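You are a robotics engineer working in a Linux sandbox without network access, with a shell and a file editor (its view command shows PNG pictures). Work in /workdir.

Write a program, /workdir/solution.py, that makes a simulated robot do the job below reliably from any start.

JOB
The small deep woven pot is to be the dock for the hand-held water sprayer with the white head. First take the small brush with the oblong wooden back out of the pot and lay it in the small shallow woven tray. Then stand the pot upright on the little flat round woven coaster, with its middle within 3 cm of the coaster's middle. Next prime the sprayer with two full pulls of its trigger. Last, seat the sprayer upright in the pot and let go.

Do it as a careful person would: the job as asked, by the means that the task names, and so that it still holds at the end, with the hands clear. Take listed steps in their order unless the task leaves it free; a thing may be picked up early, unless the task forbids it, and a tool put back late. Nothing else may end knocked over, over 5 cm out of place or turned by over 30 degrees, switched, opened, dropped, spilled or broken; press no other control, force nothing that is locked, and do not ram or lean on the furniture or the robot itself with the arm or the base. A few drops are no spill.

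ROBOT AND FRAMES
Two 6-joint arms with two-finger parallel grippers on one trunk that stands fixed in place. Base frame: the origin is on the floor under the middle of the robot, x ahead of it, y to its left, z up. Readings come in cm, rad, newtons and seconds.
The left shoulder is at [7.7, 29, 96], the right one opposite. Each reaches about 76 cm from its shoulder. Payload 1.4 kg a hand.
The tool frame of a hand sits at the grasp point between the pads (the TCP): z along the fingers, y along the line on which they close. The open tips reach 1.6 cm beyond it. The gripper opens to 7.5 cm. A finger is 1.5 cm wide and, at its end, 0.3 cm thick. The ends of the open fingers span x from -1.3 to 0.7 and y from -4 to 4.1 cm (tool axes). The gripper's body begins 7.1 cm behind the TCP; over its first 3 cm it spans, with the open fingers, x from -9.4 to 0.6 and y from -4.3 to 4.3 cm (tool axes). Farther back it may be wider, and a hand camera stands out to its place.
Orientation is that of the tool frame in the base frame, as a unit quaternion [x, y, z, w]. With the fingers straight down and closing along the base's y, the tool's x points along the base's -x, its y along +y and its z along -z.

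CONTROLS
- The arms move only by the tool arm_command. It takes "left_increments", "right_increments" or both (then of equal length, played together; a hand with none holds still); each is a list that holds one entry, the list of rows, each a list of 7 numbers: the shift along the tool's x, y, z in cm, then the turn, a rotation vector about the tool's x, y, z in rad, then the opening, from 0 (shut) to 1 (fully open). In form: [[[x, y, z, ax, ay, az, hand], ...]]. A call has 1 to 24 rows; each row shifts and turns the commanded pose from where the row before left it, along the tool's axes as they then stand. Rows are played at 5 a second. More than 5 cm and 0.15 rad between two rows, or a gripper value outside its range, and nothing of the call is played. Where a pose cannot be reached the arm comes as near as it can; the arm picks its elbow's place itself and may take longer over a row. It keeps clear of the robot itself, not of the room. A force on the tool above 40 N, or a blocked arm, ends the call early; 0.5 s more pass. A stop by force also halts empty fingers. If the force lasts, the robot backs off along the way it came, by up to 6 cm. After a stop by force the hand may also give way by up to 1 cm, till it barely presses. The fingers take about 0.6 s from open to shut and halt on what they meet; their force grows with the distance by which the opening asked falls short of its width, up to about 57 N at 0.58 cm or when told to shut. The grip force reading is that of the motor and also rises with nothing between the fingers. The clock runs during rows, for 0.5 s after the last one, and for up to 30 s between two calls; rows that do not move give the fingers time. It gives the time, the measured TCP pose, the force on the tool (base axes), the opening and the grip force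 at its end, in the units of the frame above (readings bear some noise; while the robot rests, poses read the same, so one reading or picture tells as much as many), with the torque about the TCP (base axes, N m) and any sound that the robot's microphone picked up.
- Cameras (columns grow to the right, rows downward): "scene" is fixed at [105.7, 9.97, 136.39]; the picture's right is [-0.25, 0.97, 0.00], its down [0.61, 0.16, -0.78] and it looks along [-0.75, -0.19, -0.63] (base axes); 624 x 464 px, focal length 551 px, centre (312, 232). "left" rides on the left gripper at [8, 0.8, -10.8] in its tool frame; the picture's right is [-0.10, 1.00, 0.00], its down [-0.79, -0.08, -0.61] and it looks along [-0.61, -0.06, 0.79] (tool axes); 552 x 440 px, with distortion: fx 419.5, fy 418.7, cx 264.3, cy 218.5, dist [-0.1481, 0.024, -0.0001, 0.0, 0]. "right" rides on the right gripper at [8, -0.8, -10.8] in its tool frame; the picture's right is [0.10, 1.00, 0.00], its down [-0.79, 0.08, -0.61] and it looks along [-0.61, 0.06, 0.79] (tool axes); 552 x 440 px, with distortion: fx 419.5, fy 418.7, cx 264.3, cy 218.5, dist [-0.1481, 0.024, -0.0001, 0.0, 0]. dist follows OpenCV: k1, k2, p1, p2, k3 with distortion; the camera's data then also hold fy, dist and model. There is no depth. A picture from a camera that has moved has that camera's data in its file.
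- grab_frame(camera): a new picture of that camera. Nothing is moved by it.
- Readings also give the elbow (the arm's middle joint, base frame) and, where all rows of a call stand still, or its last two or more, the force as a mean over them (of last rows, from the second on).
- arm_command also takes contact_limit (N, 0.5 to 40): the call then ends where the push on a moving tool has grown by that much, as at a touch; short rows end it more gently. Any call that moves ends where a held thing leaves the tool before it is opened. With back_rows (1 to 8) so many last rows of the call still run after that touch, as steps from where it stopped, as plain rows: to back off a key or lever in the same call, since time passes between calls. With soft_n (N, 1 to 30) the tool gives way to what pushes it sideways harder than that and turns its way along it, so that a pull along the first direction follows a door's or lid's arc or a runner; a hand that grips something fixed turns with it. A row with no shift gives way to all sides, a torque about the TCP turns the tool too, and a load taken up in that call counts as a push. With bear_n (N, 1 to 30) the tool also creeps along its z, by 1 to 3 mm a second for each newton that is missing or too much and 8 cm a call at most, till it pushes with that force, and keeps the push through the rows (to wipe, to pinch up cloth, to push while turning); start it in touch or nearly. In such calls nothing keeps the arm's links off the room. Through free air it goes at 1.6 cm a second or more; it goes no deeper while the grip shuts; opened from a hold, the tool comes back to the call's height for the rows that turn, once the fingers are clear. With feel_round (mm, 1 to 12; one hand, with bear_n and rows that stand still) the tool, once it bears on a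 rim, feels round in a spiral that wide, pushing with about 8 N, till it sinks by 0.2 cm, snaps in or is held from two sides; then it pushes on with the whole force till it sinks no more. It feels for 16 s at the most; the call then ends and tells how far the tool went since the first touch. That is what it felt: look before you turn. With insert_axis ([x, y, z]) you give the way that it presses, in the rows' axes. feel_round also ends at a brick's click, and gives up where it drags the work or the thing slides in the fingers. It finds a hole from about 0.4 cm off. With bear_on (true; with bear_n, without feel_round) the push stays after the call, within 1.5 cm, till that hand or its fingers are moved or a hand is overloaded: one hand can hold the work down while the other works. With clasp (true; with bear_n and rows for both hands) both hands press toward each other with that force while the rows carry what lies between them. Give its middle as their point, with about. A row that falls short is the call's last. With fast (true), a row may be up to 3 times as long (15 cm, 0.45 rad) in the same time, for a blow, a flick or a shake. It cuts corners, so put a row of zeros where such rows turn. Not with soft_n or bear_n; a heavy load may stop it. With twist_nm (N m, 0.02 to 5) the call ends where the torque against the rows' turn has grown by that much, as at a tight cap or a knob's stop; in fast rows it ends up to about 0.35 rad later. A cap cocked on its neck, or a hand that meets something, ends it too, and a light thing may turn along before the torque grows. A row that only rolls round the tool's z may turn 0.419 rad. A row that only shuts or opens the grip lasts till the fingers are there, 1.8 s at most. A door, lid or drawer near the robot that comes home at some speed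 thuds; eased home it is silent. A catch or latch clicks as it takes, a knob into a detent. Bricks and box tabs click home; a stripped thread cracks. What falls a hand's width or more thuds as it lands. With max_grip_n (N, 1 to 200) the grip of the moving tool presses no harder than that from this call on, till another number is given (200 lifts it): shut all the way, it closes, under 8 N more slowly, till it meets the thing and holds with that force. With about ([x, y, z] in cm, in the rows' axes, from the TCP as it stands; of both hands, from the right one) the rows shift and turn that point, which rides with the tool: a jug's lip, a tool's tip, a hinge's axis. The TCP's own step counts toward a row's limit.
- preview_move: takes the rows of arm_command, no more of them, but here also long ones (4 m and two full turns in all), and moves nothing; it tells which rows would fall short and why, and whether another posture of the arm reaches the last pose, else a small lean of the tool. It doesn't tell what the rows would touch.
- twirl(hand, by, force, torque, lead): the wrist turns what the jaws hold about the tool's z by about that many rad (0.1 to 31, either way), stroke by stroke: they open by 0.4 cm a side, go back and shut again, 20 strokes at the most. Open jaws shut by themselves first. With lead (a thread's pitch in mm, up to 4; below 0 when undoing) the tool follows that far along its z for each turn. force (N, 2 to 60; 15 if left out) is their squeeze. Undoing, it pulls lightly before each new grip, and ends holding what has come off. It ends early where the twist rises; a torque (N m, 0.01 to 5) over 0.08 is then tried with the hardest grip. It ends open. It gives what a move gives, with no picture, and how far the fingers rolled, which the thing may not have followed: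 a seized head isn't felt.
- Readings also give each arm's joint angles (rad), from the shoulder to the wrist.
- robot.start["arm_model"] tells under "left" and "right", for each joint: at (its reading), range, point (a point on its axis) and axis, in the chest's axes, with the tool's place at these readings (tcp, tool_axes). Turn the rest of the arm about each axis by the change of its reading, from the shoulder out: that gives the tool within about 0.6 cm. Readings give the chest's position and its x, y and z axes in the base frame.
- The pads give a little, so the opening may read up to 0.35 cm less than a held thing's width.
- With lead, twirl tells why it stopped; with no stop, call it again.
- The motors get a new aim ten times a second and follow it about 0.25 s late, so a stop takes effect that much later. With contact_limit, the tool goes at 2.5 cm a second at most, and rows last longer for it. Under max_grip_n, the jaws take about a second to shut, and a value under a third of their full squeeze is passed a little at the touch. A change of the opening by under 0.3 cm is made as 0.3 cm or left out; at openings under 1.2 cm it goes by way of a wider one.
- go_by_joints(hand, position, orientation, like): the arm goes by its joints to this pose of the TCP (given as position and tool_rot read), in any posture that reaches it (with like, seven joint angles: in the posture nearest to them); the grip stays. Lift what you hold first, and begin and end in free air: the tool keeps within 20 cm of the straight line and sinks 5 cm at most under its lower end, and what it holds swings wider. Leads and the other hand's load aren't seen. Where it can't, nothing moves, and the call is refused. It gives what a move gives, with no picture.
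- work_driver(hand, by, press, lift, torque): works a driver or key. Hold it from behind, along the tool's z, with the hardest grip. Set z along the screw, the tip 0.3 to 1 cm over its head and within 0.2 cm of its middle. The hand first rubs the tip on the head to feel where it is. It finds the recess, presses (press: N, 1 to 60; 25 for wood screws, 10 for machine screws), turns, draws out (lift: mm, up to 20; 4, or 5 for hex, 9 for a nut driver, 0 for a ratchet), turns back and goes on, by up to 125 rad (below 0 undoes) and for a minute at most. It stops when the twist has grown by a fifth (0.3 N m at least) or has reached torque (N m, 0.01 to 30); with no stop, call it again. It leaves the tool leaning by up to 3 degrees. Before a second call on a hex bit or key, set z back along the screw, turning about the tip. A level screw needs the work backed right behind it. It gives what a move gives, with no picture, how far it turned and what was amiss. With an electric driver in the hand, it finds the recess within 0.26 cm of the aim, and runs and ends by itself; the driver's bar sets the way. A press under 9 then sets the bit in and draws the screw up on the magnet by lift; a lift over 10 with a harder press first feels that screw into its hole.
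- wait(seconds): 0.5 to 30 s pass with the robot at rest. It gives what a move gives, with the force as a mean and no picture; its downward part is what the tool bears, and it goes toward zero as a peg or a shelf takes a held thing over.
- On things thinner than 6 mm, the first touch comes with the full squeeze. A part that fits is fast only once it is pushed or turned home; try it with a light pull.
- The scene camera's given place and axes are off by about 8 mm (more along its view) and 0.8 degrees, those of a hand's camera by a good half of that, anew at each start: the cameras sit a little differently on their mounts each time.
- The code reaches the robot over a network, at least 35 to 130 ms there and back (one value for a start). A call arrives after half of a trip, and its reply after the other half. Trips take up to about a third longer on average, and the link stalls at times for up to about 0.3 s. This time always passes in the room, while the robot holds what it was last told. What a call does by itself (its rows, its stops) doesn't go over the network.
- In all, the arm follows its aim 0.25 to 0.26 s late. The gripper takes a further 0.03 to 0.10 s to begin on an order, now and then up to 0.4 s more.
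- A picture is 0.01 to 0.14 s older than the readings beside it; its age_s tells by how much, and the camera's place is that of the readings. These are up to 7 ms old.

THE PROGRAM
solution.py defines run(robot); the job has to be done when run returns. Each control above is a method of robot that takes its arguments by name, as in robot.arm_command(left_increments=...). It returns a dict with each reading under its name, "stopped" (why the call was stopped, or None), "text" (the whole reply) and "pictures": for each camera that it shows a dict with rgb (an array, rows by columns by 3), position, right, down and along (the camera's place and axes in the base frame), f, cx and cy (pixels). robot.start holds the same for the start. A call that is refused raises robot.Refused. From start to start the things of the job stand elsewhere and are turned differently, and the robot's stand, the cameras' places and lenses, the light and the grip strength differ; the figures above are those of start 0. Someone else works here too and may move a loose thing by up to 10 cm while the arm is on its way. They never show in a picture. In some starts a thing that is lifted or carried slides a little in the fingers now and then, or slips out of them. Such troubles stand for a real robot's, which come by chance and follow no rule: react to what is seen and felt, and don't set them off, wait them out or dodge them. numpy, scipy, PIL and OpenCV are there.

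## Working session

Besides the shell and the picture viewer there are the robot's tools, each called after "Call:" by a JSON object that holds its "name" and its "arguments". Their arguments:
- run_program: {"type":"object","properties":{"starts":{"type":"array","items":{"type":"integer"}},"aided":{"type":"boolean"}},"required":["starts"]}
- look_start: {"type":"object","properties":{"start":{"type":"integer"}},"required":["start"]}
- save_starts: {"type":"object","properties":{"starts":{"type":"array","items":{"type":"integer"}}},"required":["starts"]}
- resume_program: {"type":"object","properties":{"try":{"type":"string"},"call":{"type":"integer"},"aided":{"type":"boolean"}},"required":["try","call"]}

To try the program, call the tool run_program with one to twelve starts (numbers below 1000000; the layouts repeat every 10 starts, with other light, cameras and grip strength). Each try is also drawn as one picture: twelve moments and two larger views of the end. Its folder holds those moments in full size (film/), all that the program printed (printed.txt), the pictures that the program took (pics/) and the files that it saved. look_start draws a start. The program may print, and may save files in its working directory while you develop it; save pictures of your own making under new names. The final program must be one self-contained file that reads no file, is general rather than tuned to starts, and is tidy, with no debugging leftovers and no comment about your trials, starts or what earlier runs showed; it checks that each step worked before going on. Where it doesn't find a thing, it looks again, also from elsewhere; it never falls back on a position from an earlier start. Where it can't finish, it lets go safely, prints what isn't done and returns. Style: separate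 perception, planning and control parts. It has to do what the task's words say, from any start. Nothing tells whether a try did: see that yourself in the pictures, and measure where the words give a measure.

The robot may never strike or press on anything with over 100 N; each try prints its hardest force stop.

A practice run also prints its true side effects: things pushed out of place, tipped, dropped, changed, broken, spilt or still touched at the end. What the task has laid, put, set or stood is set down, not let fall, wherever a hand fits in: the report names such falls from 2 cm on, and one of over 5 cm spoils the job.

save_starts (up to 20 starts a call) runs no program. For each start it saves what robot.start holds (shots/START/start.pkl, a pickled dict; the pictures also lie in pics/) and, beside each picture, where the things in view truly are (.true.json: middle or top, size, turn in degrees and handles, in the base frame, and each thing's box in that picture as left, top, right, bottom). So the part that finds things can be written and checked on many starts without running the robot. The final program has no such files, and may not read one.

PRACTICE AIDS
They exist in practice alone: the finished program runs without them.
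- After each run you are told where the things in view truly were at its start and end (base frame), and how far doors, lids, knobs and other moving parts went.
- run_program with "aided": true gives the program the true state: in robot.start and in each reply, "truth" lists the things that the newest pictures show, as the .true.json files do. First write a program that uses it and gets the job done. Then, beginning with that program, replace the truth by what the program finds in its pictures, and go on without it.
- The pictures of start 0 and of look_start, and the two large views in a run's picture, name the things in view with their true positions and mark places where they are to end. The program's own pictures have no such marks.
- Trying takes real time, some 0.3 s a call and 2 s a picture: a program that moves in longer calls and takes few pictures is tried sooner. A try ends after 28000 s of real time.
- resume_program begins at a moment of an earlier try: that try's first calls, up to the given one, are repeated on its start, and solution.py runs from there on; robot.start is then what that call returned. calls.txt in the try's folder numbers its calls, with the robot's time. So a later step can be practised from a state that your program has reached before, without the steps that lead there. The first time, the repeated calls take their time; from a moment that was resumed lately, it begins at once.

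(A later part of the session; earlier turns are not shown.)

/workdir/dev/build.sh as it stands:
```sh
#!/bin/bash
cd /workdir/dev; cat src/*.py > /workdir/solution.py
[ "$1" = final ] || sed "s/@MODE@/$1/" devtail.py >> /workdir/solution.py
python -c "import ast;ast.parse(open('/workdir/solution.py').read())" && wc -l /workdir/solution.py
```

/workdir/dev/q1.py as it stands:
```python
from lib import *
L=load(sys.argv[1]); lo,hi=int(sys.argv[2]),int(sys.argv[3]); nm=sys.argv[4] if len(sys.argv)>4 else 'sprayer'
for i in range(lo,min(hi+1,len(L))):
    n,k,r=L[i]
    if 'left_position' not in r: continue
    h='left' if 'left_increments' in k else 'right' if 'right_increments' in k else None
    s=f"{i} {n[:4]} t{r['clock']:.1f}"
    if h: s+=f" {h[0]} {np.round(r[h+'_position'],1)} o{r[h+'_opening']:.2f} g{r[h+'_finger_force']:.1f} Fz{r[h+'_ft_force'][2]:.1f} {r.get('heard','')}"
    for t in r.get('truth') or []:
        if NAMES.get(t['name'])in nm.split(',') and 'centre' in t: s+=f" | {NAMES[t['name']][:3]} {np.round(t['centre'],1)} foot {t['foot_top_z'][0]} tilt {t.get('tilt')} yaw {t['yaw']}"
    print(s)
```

Call:
{"name": "run_program", "arguments": {"starts": [240,241,242,243,244,245,246,247,248,249,256,257]}}

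```text
start 240: the program ran to its end; ended at 179 s after 133 calls; force stops 0; side effects: none; picture: runs/024_start240/film.png
truly, at the start (base frame, cm): small bristle brush middle [39.2, -4.0, 74.1], turned -90.0 degrees; small woven tray middle [37.7, -23.3, 73.1], turned -164.0 degrees; woven pot middle [39.2, -4.0, 75.0], turned -90.0 degrees; woven coaster middle [63.7, -3.6, 72.2], turned 13.0 degrees; trigger of the sprayer middle [52.2, 15.9, 89.1], turned to -0.0 degrees (shut 0.0, open 20.0); water sprayer middle [52.2, 12.0, 79.8], turned -90.0 degrees; woven pot top [39.2, -4.0, 72.3], turned -90.0 degrees; spray head of the water sprayer middle [52.2, 13.7, 83.1], turned -90.0 degrees
truly, at the end (base frame, cm): small bristle brush middle [37.9, -23.1, 74.1], turned -119.0 degrees; small woven tray middle [37.7, -23.3, 73.1], turned -164.0 degrees; woven pot middle [64.2, -3.2, 75.3], turned -107.0 degrees; woven coaster middle [63.7, -3.6, 72.2], turned 13.0 degrees; trigger of the sprayer middle [67.2, 0.1, 89.9], turned to -0.0 degrees (shut 0.0, open 20.0); water sprayer middle [65.4, -3.4, 80.6], turned -117.0 degrees; lid middle [46.0, -54.0, 83.9], turned -90.0 degrees; peeled vine middle [30.6, 52.5, 72.1]; whole vine middle [45.1, 46.3, 72.4]; whole vine middle [46.2, 47.0, 72.4]; wood varnish tin middle [46.0, -54.0, 77.8], turned -90.0 degrees; whole vine middle [46.2, 55.9, 72.4]; whole vine middle [36.3, 61.3, 72.4]; paint brush middle [58.2, -42.0, 72.8], turned 85.0 degrees
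truly, parts that move: trigger of the sprayer turns from 0 (shut) to 20 (open) degrees: -0 at the start, -0 to 20 on the way, -0 at the end
The job is done.

start 241: the program ran to its end; ended at 185 s after 131 calls; force stops 0; side effects: none; picture: runs/024_start241/film.png
truly, at the start (base frame, cm): small bristle brush middle [38.1, 1.0, 74.1], turned -90.0 degrees; small woven tray middle [38.0, -25.3, 73.1], turned -1.0 degrees; woven pot middle [38.1, 1.0, 75.0], turned -90.0 degrees; woven coaster middle [61.7, 1.9, 72.2], turned -115.0 degrees; trigger of the sprayer middle [51.1, 20.9, 89.1], turned to -0.0 degrees (shut 0.0, open 20.0); water sprayer middle [51.1, 17.0, 79.8], turned -90.0 degrees; woven pot top [38.1, 1.0, 72.3], turned -90.0 degrees; spray head of the water sprayer middle [51.1, 18.7, 83.1], turned -90.0 degrees
truly, at the end (base frame, cm): small bristle brush middle [38.1, -25.4, 74.1], turned -139.0 degrees; small woven tray middle [38.0, -25.3, 73.1], turned -1.0 degrees; woven pot middle [62.3, 2.3, 75.3], turned -95.0 degrees; woven coaster middle [61.7, 1.9, 72.2], turned -115.0 degrees; trigger of the sprayer middle [66.0, 5.5, 89.9], turned to -0.0 degrees (shut 0.0, open 20.0); water sprayer middle [64.0, 2.1, 80.6], turned -120.0 degrees; lid middle [46.0, -49.0, 83.9], turned -90.0 degrees; wood varnish tin middle [46.0, -49.0, 77.8], turned -90.0 degrees; whole vine middle [45.1, 51.3, 72.4]; whole vine middle [46.2, 52.0, 72.4]; peeled vine middle [30.6, 57.5, 72.1]; paint brush middle [57.1, -37.0, 72.8], turned 85.0 degrees; whole vine middle [46.2, 60.9, 72.4]; whole vine middle [36.3, 66.3, 72.4]
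truly, parts that move: trigger of the sprayer turns from 0 (shut) to 20 (open) degrees: -0 at the start, -0 to 20 on the way, -0 at the end
The job is done.

start 242: the program ran to its end; ended at 179 s after 131 calls; force stops 0; side effects: none; picture: runs/024_start242/film.png
truly, at the start (base frame, cm): small bristle brush middle [47.0, -11.8, 74.1], turned -90.0 degrees; small woven tray middle [45.0, -32.4, 73.1], turned 90.0 degrees; woven pot middle [47.0, -11.8, 75.0], turned -90.0 degrees; woven coaster middle [67.9, -13.2, 72.2], turned -130.0 degrees; trigger of the sprayer middle [60.0, 8.1, 89.1], turned to -0.0 degrees (shut 0.0, open 20.0); water sprayer middle [60.0, 4.2, 79.8], turned -90.0 degrees; woven pot top [47.0, -11.8, 72.3], turned -90.0 degrees; spray head of the water sprayer middle [60.0, 5.9, 83.1], turned -90.0 degrees; lid middle [46.0, -49.0, 83.9], turned -90.0 degrees; wood varnish tin middle [46.0, -49.0, 77.8], turned -90.0 degrees
truly, at the end (base frame, cm): small bristle brush middle [45.3, -32.2, 74.1], turned -140.0 degrees; small woven tray middle [45.0, -32.4, 73.1], turned 90.0 degrees; woven pot middle [68.3, -13.0, 75.3], turned -100.0 degrees; trigger of the sprayer middle [71.4, -9.5, 89.9], turned to -0.0 degrees (shut 0.0, open 20.0); water sprayer middle [69.5, -13.0, 80.6], turned -117.0 degrees; lid middle [46.0, -49.0, 83.9], turned -90.0 degrees; wood varnish tin middle [46.0, -49.0, 77.8], turned -90.0 degrees; whole vine middle [45.1, 51.3, 72.4]; whole vine middle [46.2, 52.0, 72.4]; peeled vine middle [30.6, 57.5, 72.1]; whole vine middle [36.3, 66.3, 72.4]; paint brush middle [66.0, -49.8, 72.8], turned 85.0 degrees; spray head of the water sprayer middle [70.3, -11.5, 83.9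], turned -117.0 degrees
truly, parts that move: trigger of the sprayer turns from 0 (shut) to 20 (open) degrees: -0 at the start, -0 to 20 on the way, -0 at the end
The job is done.

start 243: the program ran to its end; ended at 229 s after 181 calls; force stops 0; side effects: none; picture: runs/024_start243/film.png
truly, at the start (base frame, cm): small bristle brush middle [48.0, -9.0, 74.1], turned -90.0 degrees; small woven tray middle [50.3, -29.3, 73.1], turned -66.0 degrees; woven pot middle [48.0, -9.0, 75.0], turned -90.0 degrees; woven coaster middle [69.9, -5.9, 72.2], turned -134.0 degrees; trigger of the sprayer middle [61.0, 10.9, 89.1], turned to -0.0 degrees (shut 0.0, open 20.0); water sprayer middle [61.0, 7.0, 79.8], turned -90.0 degrees; woven pot top [48.0, -9.0, 72.3], turned -90.0 degrees; spray head of the water sprayer middle [61.0, 8.7, 83.1], turned -90.0 degrees
truly, at the end (base frame, cm): small bristle brush middle [50.6, -29.4, 74.1], turned -139.0 degrees; small woven tray middle [50.3, -29.3, 73.1], turned -66.0 degrees; woven pot middle [70.5, -5.7, 75.3], turned -134.0 degrees; woven coaster middle [69.9, -5.9, 72.2], turned -134.0 degrees; trigger of the sprayer middle [73.8, -1.9, 89.9], turned to -0.0 degrees (shut 0.0, open 20.0); water sprayer middle [71.9, -5.4, 80.6], turned -118.0 degrees; whole vine middle [50.1, 41.3, 72.4]; whole vine middle [51.2, 42.0, 72.4]; lid middle [51.0, -59.0, 83.9], turned -90.0 degrees; whole vine middle [51.2, 50.9, 72.4]; wood varnish tin middle [51.0, -59.0, 77.8], turned -90.0 degrees; long whole vine middle [35.3, 67.5, 72.2]; paint brush middle [67.0, -47.0, 72.8], turned 85.0 degrees
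truly, parts that move: trigger of the sprayer turns from 0 (shut) to 20 (open) degrees: -0 at the start, -0 to 20 on the way, -0 at the end
Trying to stand the pot on the coaster: the pot has slipped
Trying to stand the pot on the coaster: the pot has slipped
The job is done.

start 244: the program ran to its end; ended at 216 s after 154 calls; force stops 0; side effects: none; picture: runs/024_start244/film.png
truly, at the start (base frame, cm): small bristle brush middle [47.0, -10.2, 74.1], turned -90.0 degrees; small woven tray middle [39.5, -27.1, 73.1], turned 92.0 degrees; woven pot middle [47.0, -10.2, 75.0], turned -90.0 degrees; woven coaster middle [71.1, -15.9, 72.2], turned 167.0 degrees; trigger of the sprayer middle [60.0, 9.7, 89.1], turned to -0.0 degrees (shut 0.0, open 20.0); water sprayer middle [60.0, 5.8, 79.8], turned -90.0 degrees; woven pot top [47.0, -10.2, 72.3], turned -90.0 degrees; lid middle [46.0, -49.0, 83.9], turned -90.0 degrees; spray head of the water sprayer middle [60.0, 7.5, 83.1], turned -90.0 degrees; wood varnish tin middle [46.0, -49.0, 77.8], turned -90.0 degrees
truly, at the end (base frame, cm): small bristle brush middle [39.8, -27.2, 74.2], turned -39.0 degrees; small woven tray middle [39.5, -27.1, 73.1], turned 92.0 degrees; woven pot middle [71.5, -15.6, 75.3], turned -95.0 degrees; woven coaster middle [71.1, -15.9, 72.2], turned 167.0 degrees; trigger of the sprayer middle [75.1, -13.3, 89.9], turned to -0.0 degrees (shut 0.0, open 20.0); water sprayer middle [72.6, -16.3, 80.6], turned -129.0 degrees; lid middle [46.0, -49.0, 83.9], turned -90.0 degrees; wood varnish tin middle [46.0, -49.0, 77.8], turned -90.0 degrees; whole vine middle [45.1, 51.3, 72.4]; peeled vine middle [30.6, 57.5, 72.1]; whole vine middle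 [46.2, 52.0, 72.4]; whole vine middle [46.2, 60.9, 72.4]; whole vine middle [36.3, 66.3, 72.4]
truly, parts that move: trigger of the sprayer turns from 0 (shut) to 20 (open) degrees: -0 at the start, -0 to 20 on the way, -0 at the end
Trying to lay the brush in the tray: the brush has slipped
The job is done.

start 245: the program ran to its end; ended at 183 s after 137 calls; force stops 0; side effects: none; picture: runs/024_start245/film.png
truly, at the start (base frame, cm): small bristle brush middle [47.0, 16.5, 74.1], turned -90.0 degrees; small woven tray middle [43.3, -13.7, 73.1], turned -148.0 degrees; woven pot middle [47.0, 16.5, 75.0], turned -90.0 degrees; woven coaster middle [68.6, 13.4, 72.2], turned -164.0 degrees; trigger of the sprayer middle [60.0, 36.4, 89.1], turned to -0.0 degrees (shut 0.0, open 20.0); water sprayer middle [60.0, 32.5, 79.8], turned -90.0 degrees; woven pot top [47.0, 16.5, 72.3], turned -90.0 degrees; lid middle [46.0, -49.0, 83.9], turned -90.0 degrees; wood varnish tin middle [46.0, -49.0, 77.8], turned -90.0 degrees; paint brush middle [66.0, -21.5, 72.8], turned 85.0 degrees; spray head of the water sprayer middle [60.0, 34.2, 83.1], turned -90.0 degrees; whole vine middle [45.1, 51.3, 72.4]; whole vine middle [46.2, 52.0, 72.4]; peeled vine middle [30.6, 57.6, 72.1]
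truly, at the end (base frame, cm): small bristle brush middle [43.3, -14.0, 74.1], turned -69.0 degrees; small woven tray middle [43.3, -13.7, 73.1], turned -147.0 degrees; woven pot middle [69.0, 12.7, 75.3], turned -94.0 degrees; trigger of the sprayer middle [72.3, 14.3, 89.9], turned to -0.0 degrees (shut 0.0, open 20.0); water sprayer middle [69.4, 11.7, 80.6], turned -139.0 degrees; lid middle [46.0, -49.0, 83.9], turned -90.0 degrees; wood varnish tin middle [46.0, -49.0, 77.8], turned -90.0 degrees; whole vine middle [45.1, 51.3, 72.4]; peeled vine middle [30.6, 57.6, 72.1]; whole vine middle [46.2, 52.0, 72.4]; whole vine middle [46.1, 60.9, 72.4]; whole vine middle [36.3, 66.3, 72.4]; paint brush middle [66.0, -21.5, 72.8], turned 85.0 degrees
truly, parts that move: trigger of the sprayer turns from 0 (shut) to 20 (open) degrees: -0 at the start, -0 to 20 on the way, -0 at the end
The job is done.

start 246: the program ran to its end; ended at 190 s after 132 calls; force stops 0; side effects: none; picture: runs/024_start246/film.png
truly, at the start (base frame, cm): small bristle brush middle [54.6, -9.0, 74.1], turned -90.0 degrees; small woven tray middle [59.3, -30.2, 73.1], turned -170.0 degrees; woven pot middle [54.6, -9.0, 75.0], turned -90.0 degrees; woven coaster middle [74.1, -5.2, 72.2], turned -151.0 degrees; trigger of the sprayer middle [67.6, 10.9, 89.1], turned to -0.0 degrees (shut 0.0, open 20.0); water sprayer middle [67.6, 7.0, 79.8], turned -90.0 degrees; woven pot top [54.6, -9.0, 72.3], turned -90.0 degrees; spray head of the water sprayer middle [67.6, 8.7, 83.1], turned -90.0 degrees
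truly, at the end (base frame, cm): small bristle brush middle [59.6, -30.2, 74.1], turned -150.0 degrees; small woven tray middle [59.3, -30.2, 73.1], turned -170.0 degrees; woven pot middle [74.5, -5.9, 75.3], turned -63.0 degrees; woven coaster middle [74.1, -5.2, 72.2], turned -151.0 degrees; trigger of the sprayer middle [76.7, -2.0, 89.9], turned to -0.0 degrees (shut 0.0, open 20.0); water sprayer middle [75.5, -5.7, 80.6], turned -109.0 degrees; peeled vine middle [30.6, 47.5, 72.1]; whole vine middle [45.1, 41.3, 72.4]; whole vine middle [46.2, 42.0, 72.4]; lid middle [46.0, -59.0, 83.9], turned -90.0 degrees; whole vine middle [46.2, 50.9, 72.4]; whole vine middle [36.3, 56.3, 72.4]; wood varnish tin middle [46.0, -59.0, 77.8], turned -90.0 degrees; whole vine middle [40.0, 66.3, 72.7]; long whole vine middle [30.3, 67.5, 72.2]
truly, parts that move: trigger of the sprayer turns from 0 (shut) to 20 (open) degrees: -0 at the start, -0 to 20 on the way, -0 at the end
The job is done.

start 247: the program ran to its end; ended at 157 s after 157 calls; force stops 0; side effects: none; picture: runs/024_start247/film.png
truly, at the start (base frame, cm): small bristle brush middle [52.0, -3.9, 74.1], turned -90.0 degrees; small woven tray middle [44.3, -23.5, 73.1], turned 112.0 degrees; woven pot middle [52.0, -3.9, 75.0], turned -90.0 degrees; woven coaster middle [72.4, 0.2, 72.2], turned -27.0 degrees; trigger of the sprayer middle [65.0, 16.0, 89.1], turned to -0.0 degrees (shut 0.0, open 20.0); water sprayer middle [65.0, 12.1, 79.8], turned -90.0 degrees; woven pot top [52.0, -3.9, 72.3], turned -90.0 degrees; spray head of the water sprayer middle [65.0, 13.8, 83.1], turned -90.0 degrees; whole vine middle [50.1, 41.3, 72.4]
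truly, at the end (base frame, cm): small bristle brush middle [44.6, -23.6, 74.1], turned -130.0 degrees; small woven tray middle [44.3, -23.5, 73.1], turned 112.0 degrees; woven pot middle [74.5, -0.8, 75.3], turned -55.0 degrees; woven coaster middle [72.4, 0.2, 72.2], turned -27.0 degrees; trigger of the sprayer middle [65.0, 16.0, 89.1], turned to -0.0 degrees (shut 0.0, open 20.0); water sprayer middle [65.0, 12.1, 79.8], turned -90.0 degrees; woven pot top [74.5, -0.8, 72.7], turned -55.0 degrees; peeled vine middle [35.6, 47.6, 72.1]; whole vine middle [50.1, 41.3, 72.4]; whole vine middle [51.2, 42.0, 72.4]; whole vine middle [41.3, 56.3, 72.4]; lid middle [51.0, -59.0, 83.9], turned -90.0 degrees; whole vine middle [51.1, 50.9, 72.4]; wood varnish tin middle [51.0, -59.0, 77.8], turned -90.0 degrees; long whole vine middle [35.3, 67.5, 72.2]; spray head of the water sprayer middle [65.0, 13.8, 83.1], turned -90.0 degrees
truly, parts that move: trigger of the sprayer turns from 0 (shut) to 20 (open) degrees: -0 at the start, -0 to -0 on the way, -0 at the end
Trying to stand the pot on the coaster: no hand can take the pot to its place
Trying to stand the pot on the coaster: the right camera does not show the pot
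Trying to stand the pot on the coaster: no hand can take the pot to its place
Trying to stand the pot on the coaster: no hand can take the pot to its place
Trying to stand the pot on the coaster: no hand can take the pot to its place
Trying to stand the pot on the coaster: no hand can take the pot to its place
Trying to stand the pot on the coaster: no hand can take the pot to its place
Trying to stand the pot on the coaster: no hand can take the pot to its place
Trying to stand the pot on the coaster: no hand can take the pot to its place
Trying to stand the pot on the coaster: no hand can take the pot to its place
Trying to stand the pot on the coaster: no hand can take the pot to its place
Trying to stand the pot on the coaster: no hand can take the pot to its place
Trying to stand the pot on the coaster: no hand can take the pot to its place
Trying to stand the pot on the coaster: no hand can take the pot to its place
Trying to stand the pot on the coaster: no hand can take the pot to its place
Trying to stand the pot on the coaster: no hand can take the pot to its place
Not done: stand the pot on the coaster; prime the sprayer; seat the sprayer in the pot; check the result

start 248: the program ran to its end; ended at 244 s after 179 calls; force stops 0; side effects: none; picture: runs/024_start248/film.png
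truly, at the start (base frame, cm): small bristle brush middle [47.0, 1.9, 74.1], turned -90.0 degrees; small woven tray middle [43.6, -22.7, 73.1], turned -8.0 degrees; woven pot middle [47.0, 1.9, 75.0], turned -90.0 degrees; woven coaster middle [66.3, 2.2, 72.2], turned -152.0 degrees; trigger of the sprayer middle [60.0, 21.8, 89.1], turned to -0.0 degrees (shut 0.0, open 20.0); water sprayer middle [60.0, 17.9, 79.8], turned -90.0 degrees; woven pot top [47.0, 1.9, 72.3], turned -90.0 degrees; spray head of the water sprayer middle [60.0, 19.6, 83.1], turned -90.0 degrees
truly, at the end (base frame, cm): small bristle brush middle [43.9, -22.8, 74.1], turned -120.0 degrees; small woven tray middle [43.6, -22.7, 73.1], turned -8.0 degrees; woven pot middle [67.1, 2.5, 75.3], turned -117.0 degrees; woven coaster middle [66.3, 2.2, 72.2], turned -152.0 degrees; trigger of the sprayer middle [71.1, 5.8, 89.9], turned to -0.0 degrees (shut 0.0, open 20.0); water sprayer middle [68.3, 3.1, 80.6], turned -136.0 degrees; lid middle [46.0, -54.0, 83.9], turned -90.0 degrees; peeled vine middle [30.6, 52.5, 72.1]; whole vine middle [45.1, 46.3, 72.4]; whole vine middle [46.2, 47.0, 72.4]; wood varnish tin middle [46.0, -54.0, 77.8], turned -90.0 degrees; whole vine middle [46.2, 55.9, 72.4]; whole vine middle [36.3, 61.3, 72.4]; paint brush middle [66.0, -36.1, 72.8], turned 85.0 degrees
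truly, parts that move: trigger of the sprayer turns from 0 (shut) to 20 (open) degrees: -0 at the start, -0 to 20 on the way, -0 at the end
Trying to seat the sprayer in the pot: the sprayer has slipped
Trying to seat the sprayer in the pot: the sprayer has slipped
The job is done.

start 249: the program ran to its end; ended at 192 s after 131 calls; force stops 0; side effects: none; picture: runs/024_start249/film.png
truly, at the start (base frame, cm): small bristle brush middle [47.0, -0.6, 74.1], turned -90.0 degrees; small woven tray middle [46.9, -31.9, 73.1], turned -36.0 degrees; woven pot middle [47.0, -0.6, 75.0], turned -90.0 degrees; woven coaster middle [64.7, -1.4, 72.2], turned 11.0 degrees; trigger of the sprayer middle [60.0, 19.3, 89.1], turned to -0.0 degrees (shut 0.0, open 20.0); water sprayer middle [60.0, 15.4, 79.8], turned -90.0 degrees; woven pot top [47.0, -0.6, 72.3], turned -90.0 degrees; spray head of the water sprayer middle [60.0, 17.1, 83.1], turned -90.0 degrees; whole vine middle [45.1, 41.3, 72.4]; whole vine middle [46.2, 42.0, 72.4]; peeled vine middle [30.6, 47.6, 72.1]
truly, at the end (base frame, cm): small bristle brush middle [47.2, -31.8, 74.1], turned -139.0 degrees; small woven tray middle [46.9, -31.9, 73.1], turned -36.0 degrees; woven pot middle [65.2, -1.0, 75.3], turned -99.0 degrees; woven coaster middle [64.7, -1.4, 72.2], turned 11.0 degrees; trigger of the sprayer middle [68.0, 2.1, 89.9], turned to -0.0 degrees (shut 0.0, open 20.0); water sprayer middle [66.1, -1.3, 80.6], turned -120.0 degrees; peeled vine middle [30.6, 47.6, 72.1]; whole vine middle [45.1, 41.3, 72.4]; whole vine middle [46.2, 42.0, 72.4]; lid middle [46.0, -59.0, 83.9], turned -90.0 degrees; whole vine middle [36.3, 56.3, 72.4]; whole vine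 middle [46.1, 50.9, 72.4]; wood varnish tin middle [46.0, -59.0, 77.8], turned -90.0 degrees; whole vine middle [40.0, 66.3, 72.7]; long whole vine middle [30.3, 67.5, 72.2]; paint brush middle [66.0, -38.6, 72.8], turned 85.0 degrees
truly, parts that move: trigger of the sprayer turns from 0 (shut) to 20 (open) degrees: -0 at the start, -0 to 20 on the way, -0 at the end
The job is done.

start 256: the program ran to its end; ended at 211 s after 148 calls; force stops 0; side effects: none; picture: runs/024_start256/film.png
truly, at the start (base frame, cm): small bristle brush middle [54.6, -9.0, 74.1], turned -90.0 degrees; small woven tray middle [59.3, -30.2, 73.1], turned -170.0 degrees; woven pot middle [54.6, -9.0, 75.0], turned -90.0 degrees; woven coaster middle [74.1, -5.2, 72.2], turned -151.0 degrees; trigger of the sprayer middle [67.6, 10.9, 89.1], turned to -0.0 degrees (shut 0.0, open 20.0); water sprayer middle [67.6, 7.0, 79.8], turned -90.0 degrees; woven pot top [54.6, -9.0, 72.3], turned -90.0 degrees; spray head of the water sprayer middle [67.6, 8.7, 83.1], turned -90.0 degrees
truly, at the end (base frame, cm): small bristle brush middle [59.7, -30.4, 74.1], turned -151.0 degrees; small woven tray middle [59.3, -30.2, 73.1], turned -170.0 degrees; woven pot middle [73.7, -4.8, 75.3], turned -44.0 degrees; trigger of the sprayer middle [75.8, -1.2, 89.9], turned to -0.0 degrees (shut 0.0, open 20.0); water sprayer middle [74.6, -4.9, 80.6], turned -108.0 degrees; peeled vine middle [30.6, 47.5, 72.1]; whole vine middle [45.1, 41.3, 72.4]; whole vine middle [46.2, 42.0, 72.4]; lid middle [46.0, -59.0, 83.9], turned -90.0 degrees; whole vine middle [46.2, 50.9, 72.4]; whole vine middle [36.3, 56.3, 72.4]; wood varnish tin middle [46.0, -59.0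, 77.8], turned -90.0 degrees; whole vine middle [40.0, 66.3, 72.7]; long whole vine middle [30.3, 67.5, 72.2]
truly, parts that move: trigger of the sprayer turns from 0 (shut) to 20 (open) degrees: -0 at the start, -0 to 20 on the way, -0 at the end
Trying to stand the pot on the coaster: the right camera does not show the pot
The job is done.

start 257: the program ran to its end; ended at 189 s after 131 calls; force stops 0; side effects: none; picture: runs/024_start257/film.png
truly, at the start (base frame, cm): small bristle brush middle [52.0, -3.9, 74.1], turned -90.0 degrees; small woven tray middle [44.3, -23.5, 73.1], turned 112.0 degrees; woven pot middle [52.0, -3.9, 75.0], turned -90.0 degrees; woven coaster middle [72.4, 0.2, 72.2], turned -27.0 degrees; trigger of the sprayer middle [65.0, 16.0, 89.1], turned to -0.0 degrees (shut 0.0, open 20.0); water sprayer middle [65.0, 12.1, 79.8], turned -90.0 degrees; woven pot top [52.0, -3.9, 72.3], turned -90.0 degrees; spray head of the water sprayer middle [65.0, 13.8, 83.1], turned -90.0 degrees
truly, at the end (base frame, cm): small bristle brush middle [44.2, -23.3, 74.1], turned -129.0 degrees; small woven tray middle [44.3, -23.5, 73.1], turned 112.0 degrees; woven pot middle [71.8, 0.7, 75.3], turned -76.0 degrees; trigger of the sprayer middle [74.2, 5.0, 89.9], turned to -0.0 degrees (shut 0.0, open 20.0); water sprayer middle [72.9, 1.3, 80.6], turned -109.0 degrees; peeled vine middle [35.6, 47.6, 72.1]; whole vine middle [50.1, 41.3, 72.4]; whole vine middle [51.2, 42.0, 72.4]; lid middle [51.0, -59.0, 83.9], turned -90.0 degrees; whole vine middle [41.3, 56.3, 72.4]; whole vine middle [51.1, 50.9, 72.4]; wood varnish tin middle [51.0, -59.0, 77.8], turned -90.0 degrees; long whole vine middle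 [35.3, 67.5, 72.2]; whole vine middle [45.0, 66.3, 72.7]
truly, parts that move: trigger of the sprayer turns from 0 (shut) to 20 (open) degrees: -0 at the start, -0 to 20 on the way, -0 at the end
The job is done.
```

View /workdir/runs/024_start247/film.png

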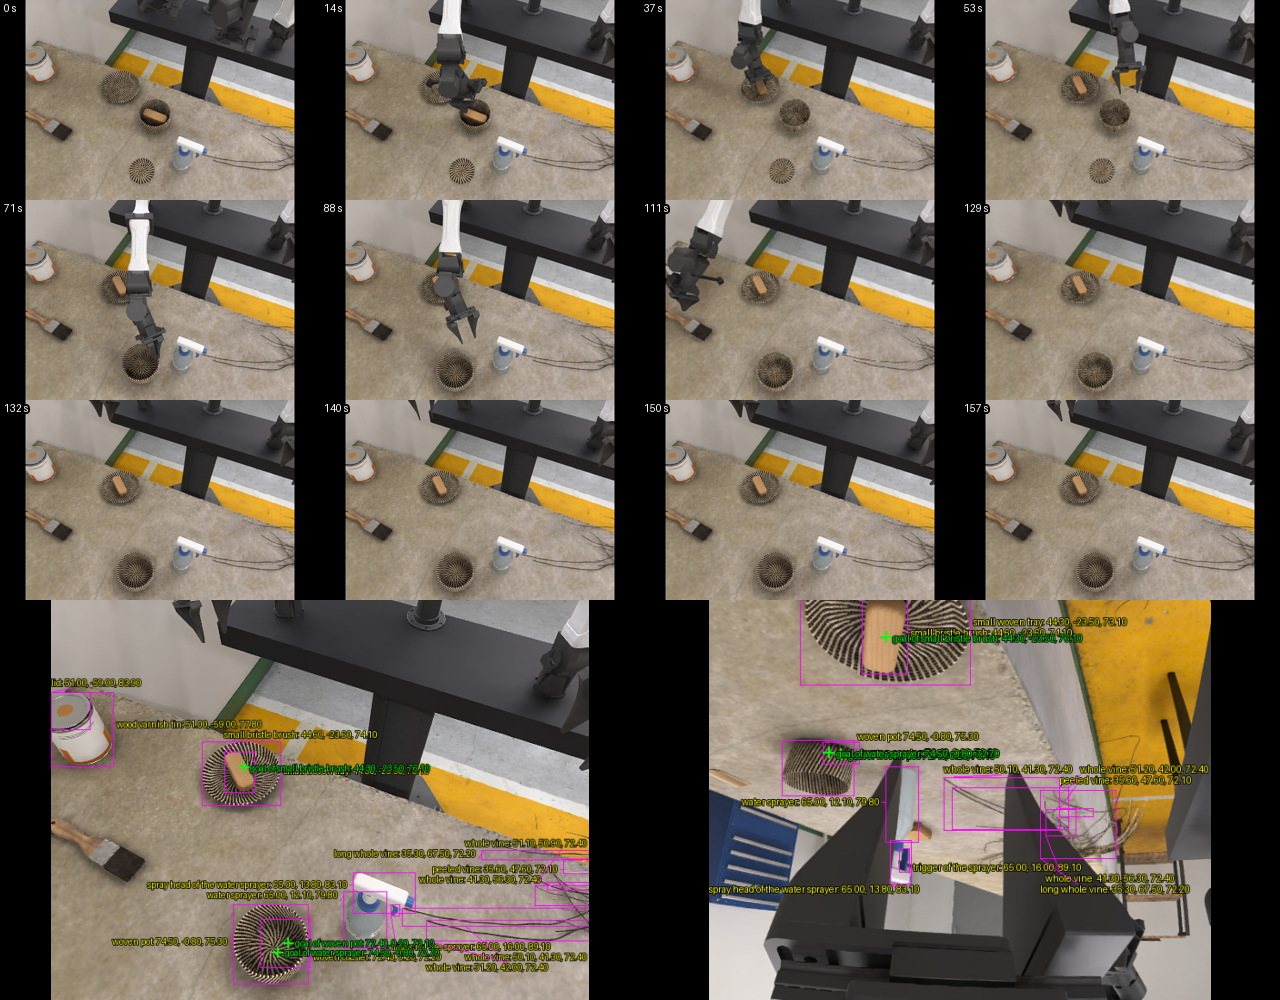

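```bash
cd /workdir; ls runs/024_start247/pics | grep png | tr '\n' ' '; sed -n 40,110p runs/024_start247/calls.txt | awk '{printf "%s:%s:%s ", $1,$2,substr($4,1,4)}'
```

```text
000_left.png 000_right.png 000_scene.png 001_scene.png 009_scene.png 010_right.png 012_right.png 014_right.png 027_scene.png 028_right.png 029_left.png 045_right.png 046_scene.png 047_scene.png 052_scene.png 053_right.png 055_right.png 057_right.png 067_scene.png 068_right.png 069_left.png 084_right.png 085_scene.png 086_scene.png 087_scene.png 088_left.png 089_right.png 094_scene.png 095_left.png 096_right.png 099_scene.png 100_left.png 101_right.png 106_scene.png 107_right.png 109_right.png 110_scene.png 111_right.png 114_scene.png 115_left.png 116_right.png 120_scene.png 121_left.png 122_right.png 123_scene.png 124_left.png 125_right.png 126_scene.png 127_left.png 128_right.png 129_scene.png 130_left.png 131_right.png 132_scene.png 133_left.png 134_right.png 135_scene.png 136_left.png 137_right.png 140_scene.png 141_left.png 142_right.png 143_scene.png 144_left.png 145_right.png 148_scene.png 149_left.png 150_right.png 151_scene.png 152_left.png 153_right.png 154_scene.png 155_left.png 156_right.png 157_scene.png 158_left.png 159_right.png 160_scene.png 161_left.png 162_right.png 163_scene.png 164_left.png 165_right.png 166_scene.png 167_left.png 168_right.png 169_scene.png 170_left.png 171_right.png 40:47.1:grab 41:53.1:arm_ 42:53.9:arm_ 43:55.0:arm_ 44:55.1:grab 45:55.2:grab 46:57.5:arm_ 47:57.5:grab 48:59.4:arm_ 49:59.4:grab 50:61.7:arm_ 51:63.1:arm_ 52:64.4:arm_ 53:66.2:arm_ 54:67.8:arm_ 55:69.4:arm_ 56:70.7:arm_ 57:70.8:grab 58:70.8:grab 59:70.9:grab 60:73.0:arm_ 61:74.5:arm_ 62:75.4:arm_ 63:76.4:arm_ 64:77.3:arm_ 65:78.3:arm_ 66:79.3:arm_ 67:81.0:arm_ 68:82.4:arm_ 69:84.0:arm_ 70:85.3:arm_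 71:86.5:arm_ 72:86.6:grab 73:87.5:grab 74:87.8:grab 75:88.2:grab 76:88.2:grab 77:88.3:grab 78:91.7:arm_ 79:96.1:arm_ 80:99.7:arm_ 81:99.8:grab 82:99.8:grab 83:99.9:grab 84:101.9:arm_ 85:103.3:arm_ 86:103.3:grab 87:103.4:grab 88:103.5:grab 89:108.6:arm_ 90:111.0:arm_ 91:111.9:arm_ 92:112.0:grab 93:112.0:grab 94:114.7:arm_ 95:114.7:grab 96:115.6:grab 97:115.7:grab 98:118.6:arm_ 99:119.5:arm_ 100:119.6:grab 101:119.7:grab 102:119.7:grab 103:125.8:arm_ 104:128.7:arm_ 105:128.8:grab 106:128.9:grab 107:128.9:grab 108:129.7:grab 109:129.7:grab 110:129.8:grab 
```

```bash
cd /workdir/dev; ./build.sh
```

```text
1568 /workdir/solution.py
```

Call:
{"name": "run_program", "arguments": {"starts": [247,256], "aided": true}}

```text
start 247: the program ran to its end; ended at 192 s after 133 calls; force stops 0; side effects: none; picture: runs/025_start247/film.png
truly, at the start (base frame, cm): small bristle brush middle [52.0, -3.9, 74.1], turned -90.0 degrees; small woven tray middle [44.3, -23.5, 73.1], turned 112.0 degrees; woven pot middle [52.0, -3.9, 75.0], turned -90.0 degrees; woven coaster middle [72.4, 0.2, 72.2], turned -27.0 degrees; trigger of the sprayer middle [65.0, 16.0, 89.1], turned to -0.0 degrees (shut 0.0, open 20.0); water sprayer middle [65.0, 12.1, 79.8], turned -90.0 degrees; woven pot top [52.0, -3.9, 72.3], turned -90.0 degrees; spray head of the water sprayer middle [65.0, 13.8, 83.1], turned -90.0 degrees; whole vine middle [50.1, 41.3, 72.4]
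truly, at the end (base frame, cm): small bristle brush middle [44.3, -23.6, 74.1], turned -130.0 degrees; small woven tray middle [44.3, -23.5, 73.1], turned 112.0 degrees; woven pot middle [72.9, -0.1, 75.3], turned -60.0 degrees; woven coaster middle [72.4, 0.2, 72.2], turned -27.0 degrees; trigger of the sprayer middle [74.8, 4.0, 89.9], turned to -0.0 degrees (shut 0.0, open 20.0); water sprayer middle [73.5, 0.3, 80.6], turned -109.0 degrees; peeled vine middle [35.6, 47.6, 72.1]; whole vine middle [50.1, 41.3, 72.4]; whole vine middle [51.2, 42.0, 72.4]; lid middle [51.0, -59.0, 83.9], turned -90.0 degrees; whole vine middle [41.3, 56.3, 72.4]; whole vine middle [51.1, 50.9, 72.4]; wood varnish tin middle [51.0, -59.0, 77.8], turned -90.0 degrees; long whole vine middle [35.3, 67.5, 72.2]; whole vine middle [45.0, 66.3, 72.7]
truly, parts that move: trigger of the sprayer turns from 0 (shut) to 20 (open) degrees: -0 at the start, -0 to 20 on the way, -0 at the end
The job is done.

start 256: the program ran to its end; ended at 194 s after 132 calls; force stops 0; side effects: none; picture: runs/025_start256/film.png
truly, at the start (base frame, cm): small bristle brush middle [54.6, -9.0, 74.1], turned -90.0 degrees; small woven tray middle [59.3, -30.2, 73.1], turned -170.0 degrees; woven pot middle [54.6, -9.0, 75.0], turned -90.0 degrees; woven coaster middle [74.1, -5.2, 72.2], turned -151.0 degrees; trigger of the sprayer middle [67.6, 10.9, 89.1], turned to -0.0 degrees (shut 0.0, open 20.0); water sprayer middle [67.6, 7.0, 79.8], turned -90.0 degrees; woven pot top [54.6, -9.0, 72.3], turned -90.0 degrees; spray head of the water sprayer middle [67.6, 8.7, 83.1], turned -90.0 degrees
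truly, at the end (base frame, cm): small bristle brush middle [59.5, -30.3, 74.1], turned -150.0 degrees; small woven tray middle [59.3, -30.2, 73.1], turned -170.0 degrees; woven pot middle [73.9, -5.9, 75.3], turned -68.0 degrees; trigger of the sprayer middle [76.8, -2.8, 89.9], turned to -0.0 degrees (shut 0.0, open 20.0); water sprayer middle [75.4, -6.5, 80.6], turned -110.0 degrees; peeled vine middle [30.6, 47.5, 72.1]; whole vine middle [45.1, 41.3, 72.4]; whole vine middle [46.2, 42.0, 72.4]; lid middle [46.0, -59.0, 83.9], turned -90.0 degrees; whole vine middle [46.2, 50.9, 72.4]; whole vine middle [36.3, 56.3, 72.4]; wood varnish tin middle [46.0, -59.0, 77.8], turned -90.0 degrees; whole vine middle [40.0, 66.3, 72.7]; long whole vine middle [30.3, 67.5, 72.2]
truly, parts that move: trigger of the sprayer turns from 0 (shut) to 20 (open) degrees: -0 at the start, -0 to 20 on the way, -0 at the end
The job is done.
```

```bash
cd /workdir/dev; cat mont.py; ls ../runs/025_start247/pics | grep png | tr '\n' ' '; cat ../runs/024_start247/pics/068_right.json; python q1.py 025_start247 50 78 pot 2>&1 | cut -c1-200 | tail -30; python - <<'E' 2>&1 | tail
import cv2,numpy as np
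d='/workdir/runs/024_start247/pics/'
ims=[cv2.resize(cv2.imread(d+n+'.png'),(552,440)) for n in ('057_right','067_scene','068_right','069_left','084_right','085_scene')]
cv2.imwrite('/workdir/view/a.png',np.vstack([np.hstack(ims[:3]),np.hstack(ims[3:])]))
E
```

```text
import cv2,numpy as np
def mont(ims,path,cols=3,scale=1):
    H=max(i.shape[0] for i in ims);W=max(i.shape[1] for i in ims)
    ims=[np.pad(i if i.ndim==3 else np.dstack([i]*3),((0,H-i.shape[0]),(0,W-i.shape[1]),(0,0))) for i in ims]
    while len(ims)%cols: ims.append(np.zeros_like(ims[0]))
    m=np.vstack([np.hstack(ims[i:i+cols]) for i in range(0,len(ims),cols)])
    if scale!=1: m=cv2.resize(m,None,fx=scale,fy=scale,interpolation=cv2.INTER_AREA if scale<1 else cv2.INTER_CUBIC)
    cv2.imwrite(path,np.ascontiguousarray(m[:,:,::-1]))
000_left.png 000_right.png 000_scene.png 001_scene.png 009_scene.png 010_right.png 012_right.png 014_right.png 027_scene.png 028_right.png 029_left.png 044_right.png 045_scene.png 046_scene.png 051_scene.png 052_right.png 054_right.png 056_right.png 066_scene.png 067_right.png 068_left.png 082_right.png 083_scene.png 084_scene.png 092_scene.png 093_left.png 095_left.png 097_left.png 111_scene.png 119_scene.png 120_right.png 122_right.png 124_right.png 137_scene.png 138_right.png 139_left.png 150_right.png 151_scene.png 156_scene.png {"position": [60.05, -6.41, 80.67], "right": [-0.7923, 0.6086, -0.0411], "down": [-0.1315, -0.1046, 0.9858], "along": [0.5956, 0.7866, 0.163], "f": 419.5, "cx": 264.3, "cy": 218.5, "fy": 418.7, "dist": [-0.1481, 0.024, -0.0001, 0.0, 0], "model": "radial", "age_s": 0.04}50 arm_ t62.0 r [50.2  2.  77.9] o0.61 g57.4 Fz3.4  | pot [53.2 -3.5 75. ] foot 71.9 tilt 1 yaw -80.0
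51 arm_ t63.4 r [50.1  1.9 80.3] o0.58 g56.9 Fz-3.5  | pot [53.1 -3.5 77.1] foot 73.9 tilt 2 yaw -80.0
52 arm_ t65.2 r [53.3  2.4 82.9] o0.58 g57.4 Fz-0.2  | pot [56.5 -2.7 79.7] foot 76.5 tilt 2 yaw -76.0
53 arm_ t66.7 r [58.5  3.1 82.8] o0.58 g57.2 Fz0.2  | pot [62.2 -1.6 79.6] foot 76.3 tilt 2 yaw -71.0
54 arm_ t68.3 r [63.8  3.6 82.8] o0.58 g57.4 Fz-0.1  | pot [68.  -0.5 79.5] foot 76.2 tilt 2 yaw -64.0
55 arm_ t69.8 r [67.9  4.2 82.2] o0.58 g56.9 Fz0.8  | pot [71.5  0.  77.1] foot 73.7 tilt 3 yaw -60.0
59 arm_ t72.2 r [67.9  3.7 82.9] o0.58 g56.9 Fz-3.2  | pot [72.6  0.  80. ] foot 76.6 tilt 3 yaw -60.0
60 arm_ t74.0 r [67.6  3.5 79.5] o0.58 g57.2 Fz1.9  | pot [72.  -0.3 76.2] foot 72.9 tilt 3 yaw -59.0
61 arm_ t74.8 r [67.8  3.8 79.1] o0.58 g56.8 Fz2.6  | pot [72.5 -0.2 75.8] foot 72.4 tilt 3 yaw -60.0
62 arm_ t75.8 r [68.   3.9 78.8] o0.58 g57.0 Fz3.5  | pot [72.6 -0.2 75.6] foot 72.2 tilt 3 yaw -60.0
63 arm_ t76.8 r [68.3  4.  78.8] o0.58 g56.9 Fz3.2  | pot [72.9 -0.1 75.6] foot 72.2 tilt 3 yaw -60.0
64 arm_ t77.8 r [68.3  4.  78.9] o0.58 g57.0 Fz0.5  | pot [72.9 -0.1 75.6] foot 72.2 tilt 3 yaw -60.0
65 arm_ t79.5 r [68.4  4.1 79.2] o4.37 g0.0 Fz1.5  | pot [72.9 -0.1 75.3] foot 72.4 tilt 0 yaw -60.0
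66 arm_ t81.3 r [67.8  3.8 78.8] o4.37 g0.0 Fz-0.4  | pot [72.9 -0.1 75.3] foot 72.4 tilt 0 yaw -60.0
67 arm_ t82.9 r [67.5  3.3 83.4] o4.37 g0.1 Fz-2.1  | pot [72.9 -0.1 75.3] foot 72.4 tilt 0 yaw -60.0
68 arm_ t84.2 r [65.8  0.9 83.6] o4.37 g0.0 Fz-0.8  | pot [72.9 -0.1 75.3] foot 72.4 tilt 0 yaw -60.0
69 arm_ t85.4 r [64.2 -0.5 85.7] o4.37 g0.0 Fz-1.5  | pot [72.9 -0.1 75.3] foot 72.4 tilt 0 yaw -60.0
73 arm_ t91.3 r [ 50.3 -28.4  94.8] o4.37 g0.0 Fz-0.9  | pot [72.9 -0.1 75.3] foot 72.4 tilt 0 yaw -60.0
74 arm_ t94.7 r [ 30.1 -34.2  97.4] o4.37 g0.1 Fz1.3  | pot [72.9 -0.1 75.3] foot 72.4 tilt 0 yaw -60.0
75 arm_ t99.1 l [52.3 26.5 91.3] o7.50 g0.0 Fz2.7  | pot [72.9 -0.1 75.3] foot 72.4 tilt 0 yaw -60.0
76 arm_ t102.7 l [55.7 13.3 86.1] o7.50 g0.1 Fz3.0  | pot [72.9 -0.1 75.3] foot 72.4 tilt 0 yaw -60.0
77 arm_ t103.6 l [55.7 13.3 86.1] o7.50 g0.0 Fz2.0  | pot [72.9 -0.1 75.3] foot 72.4 tilt 0 yaw -60.0
```

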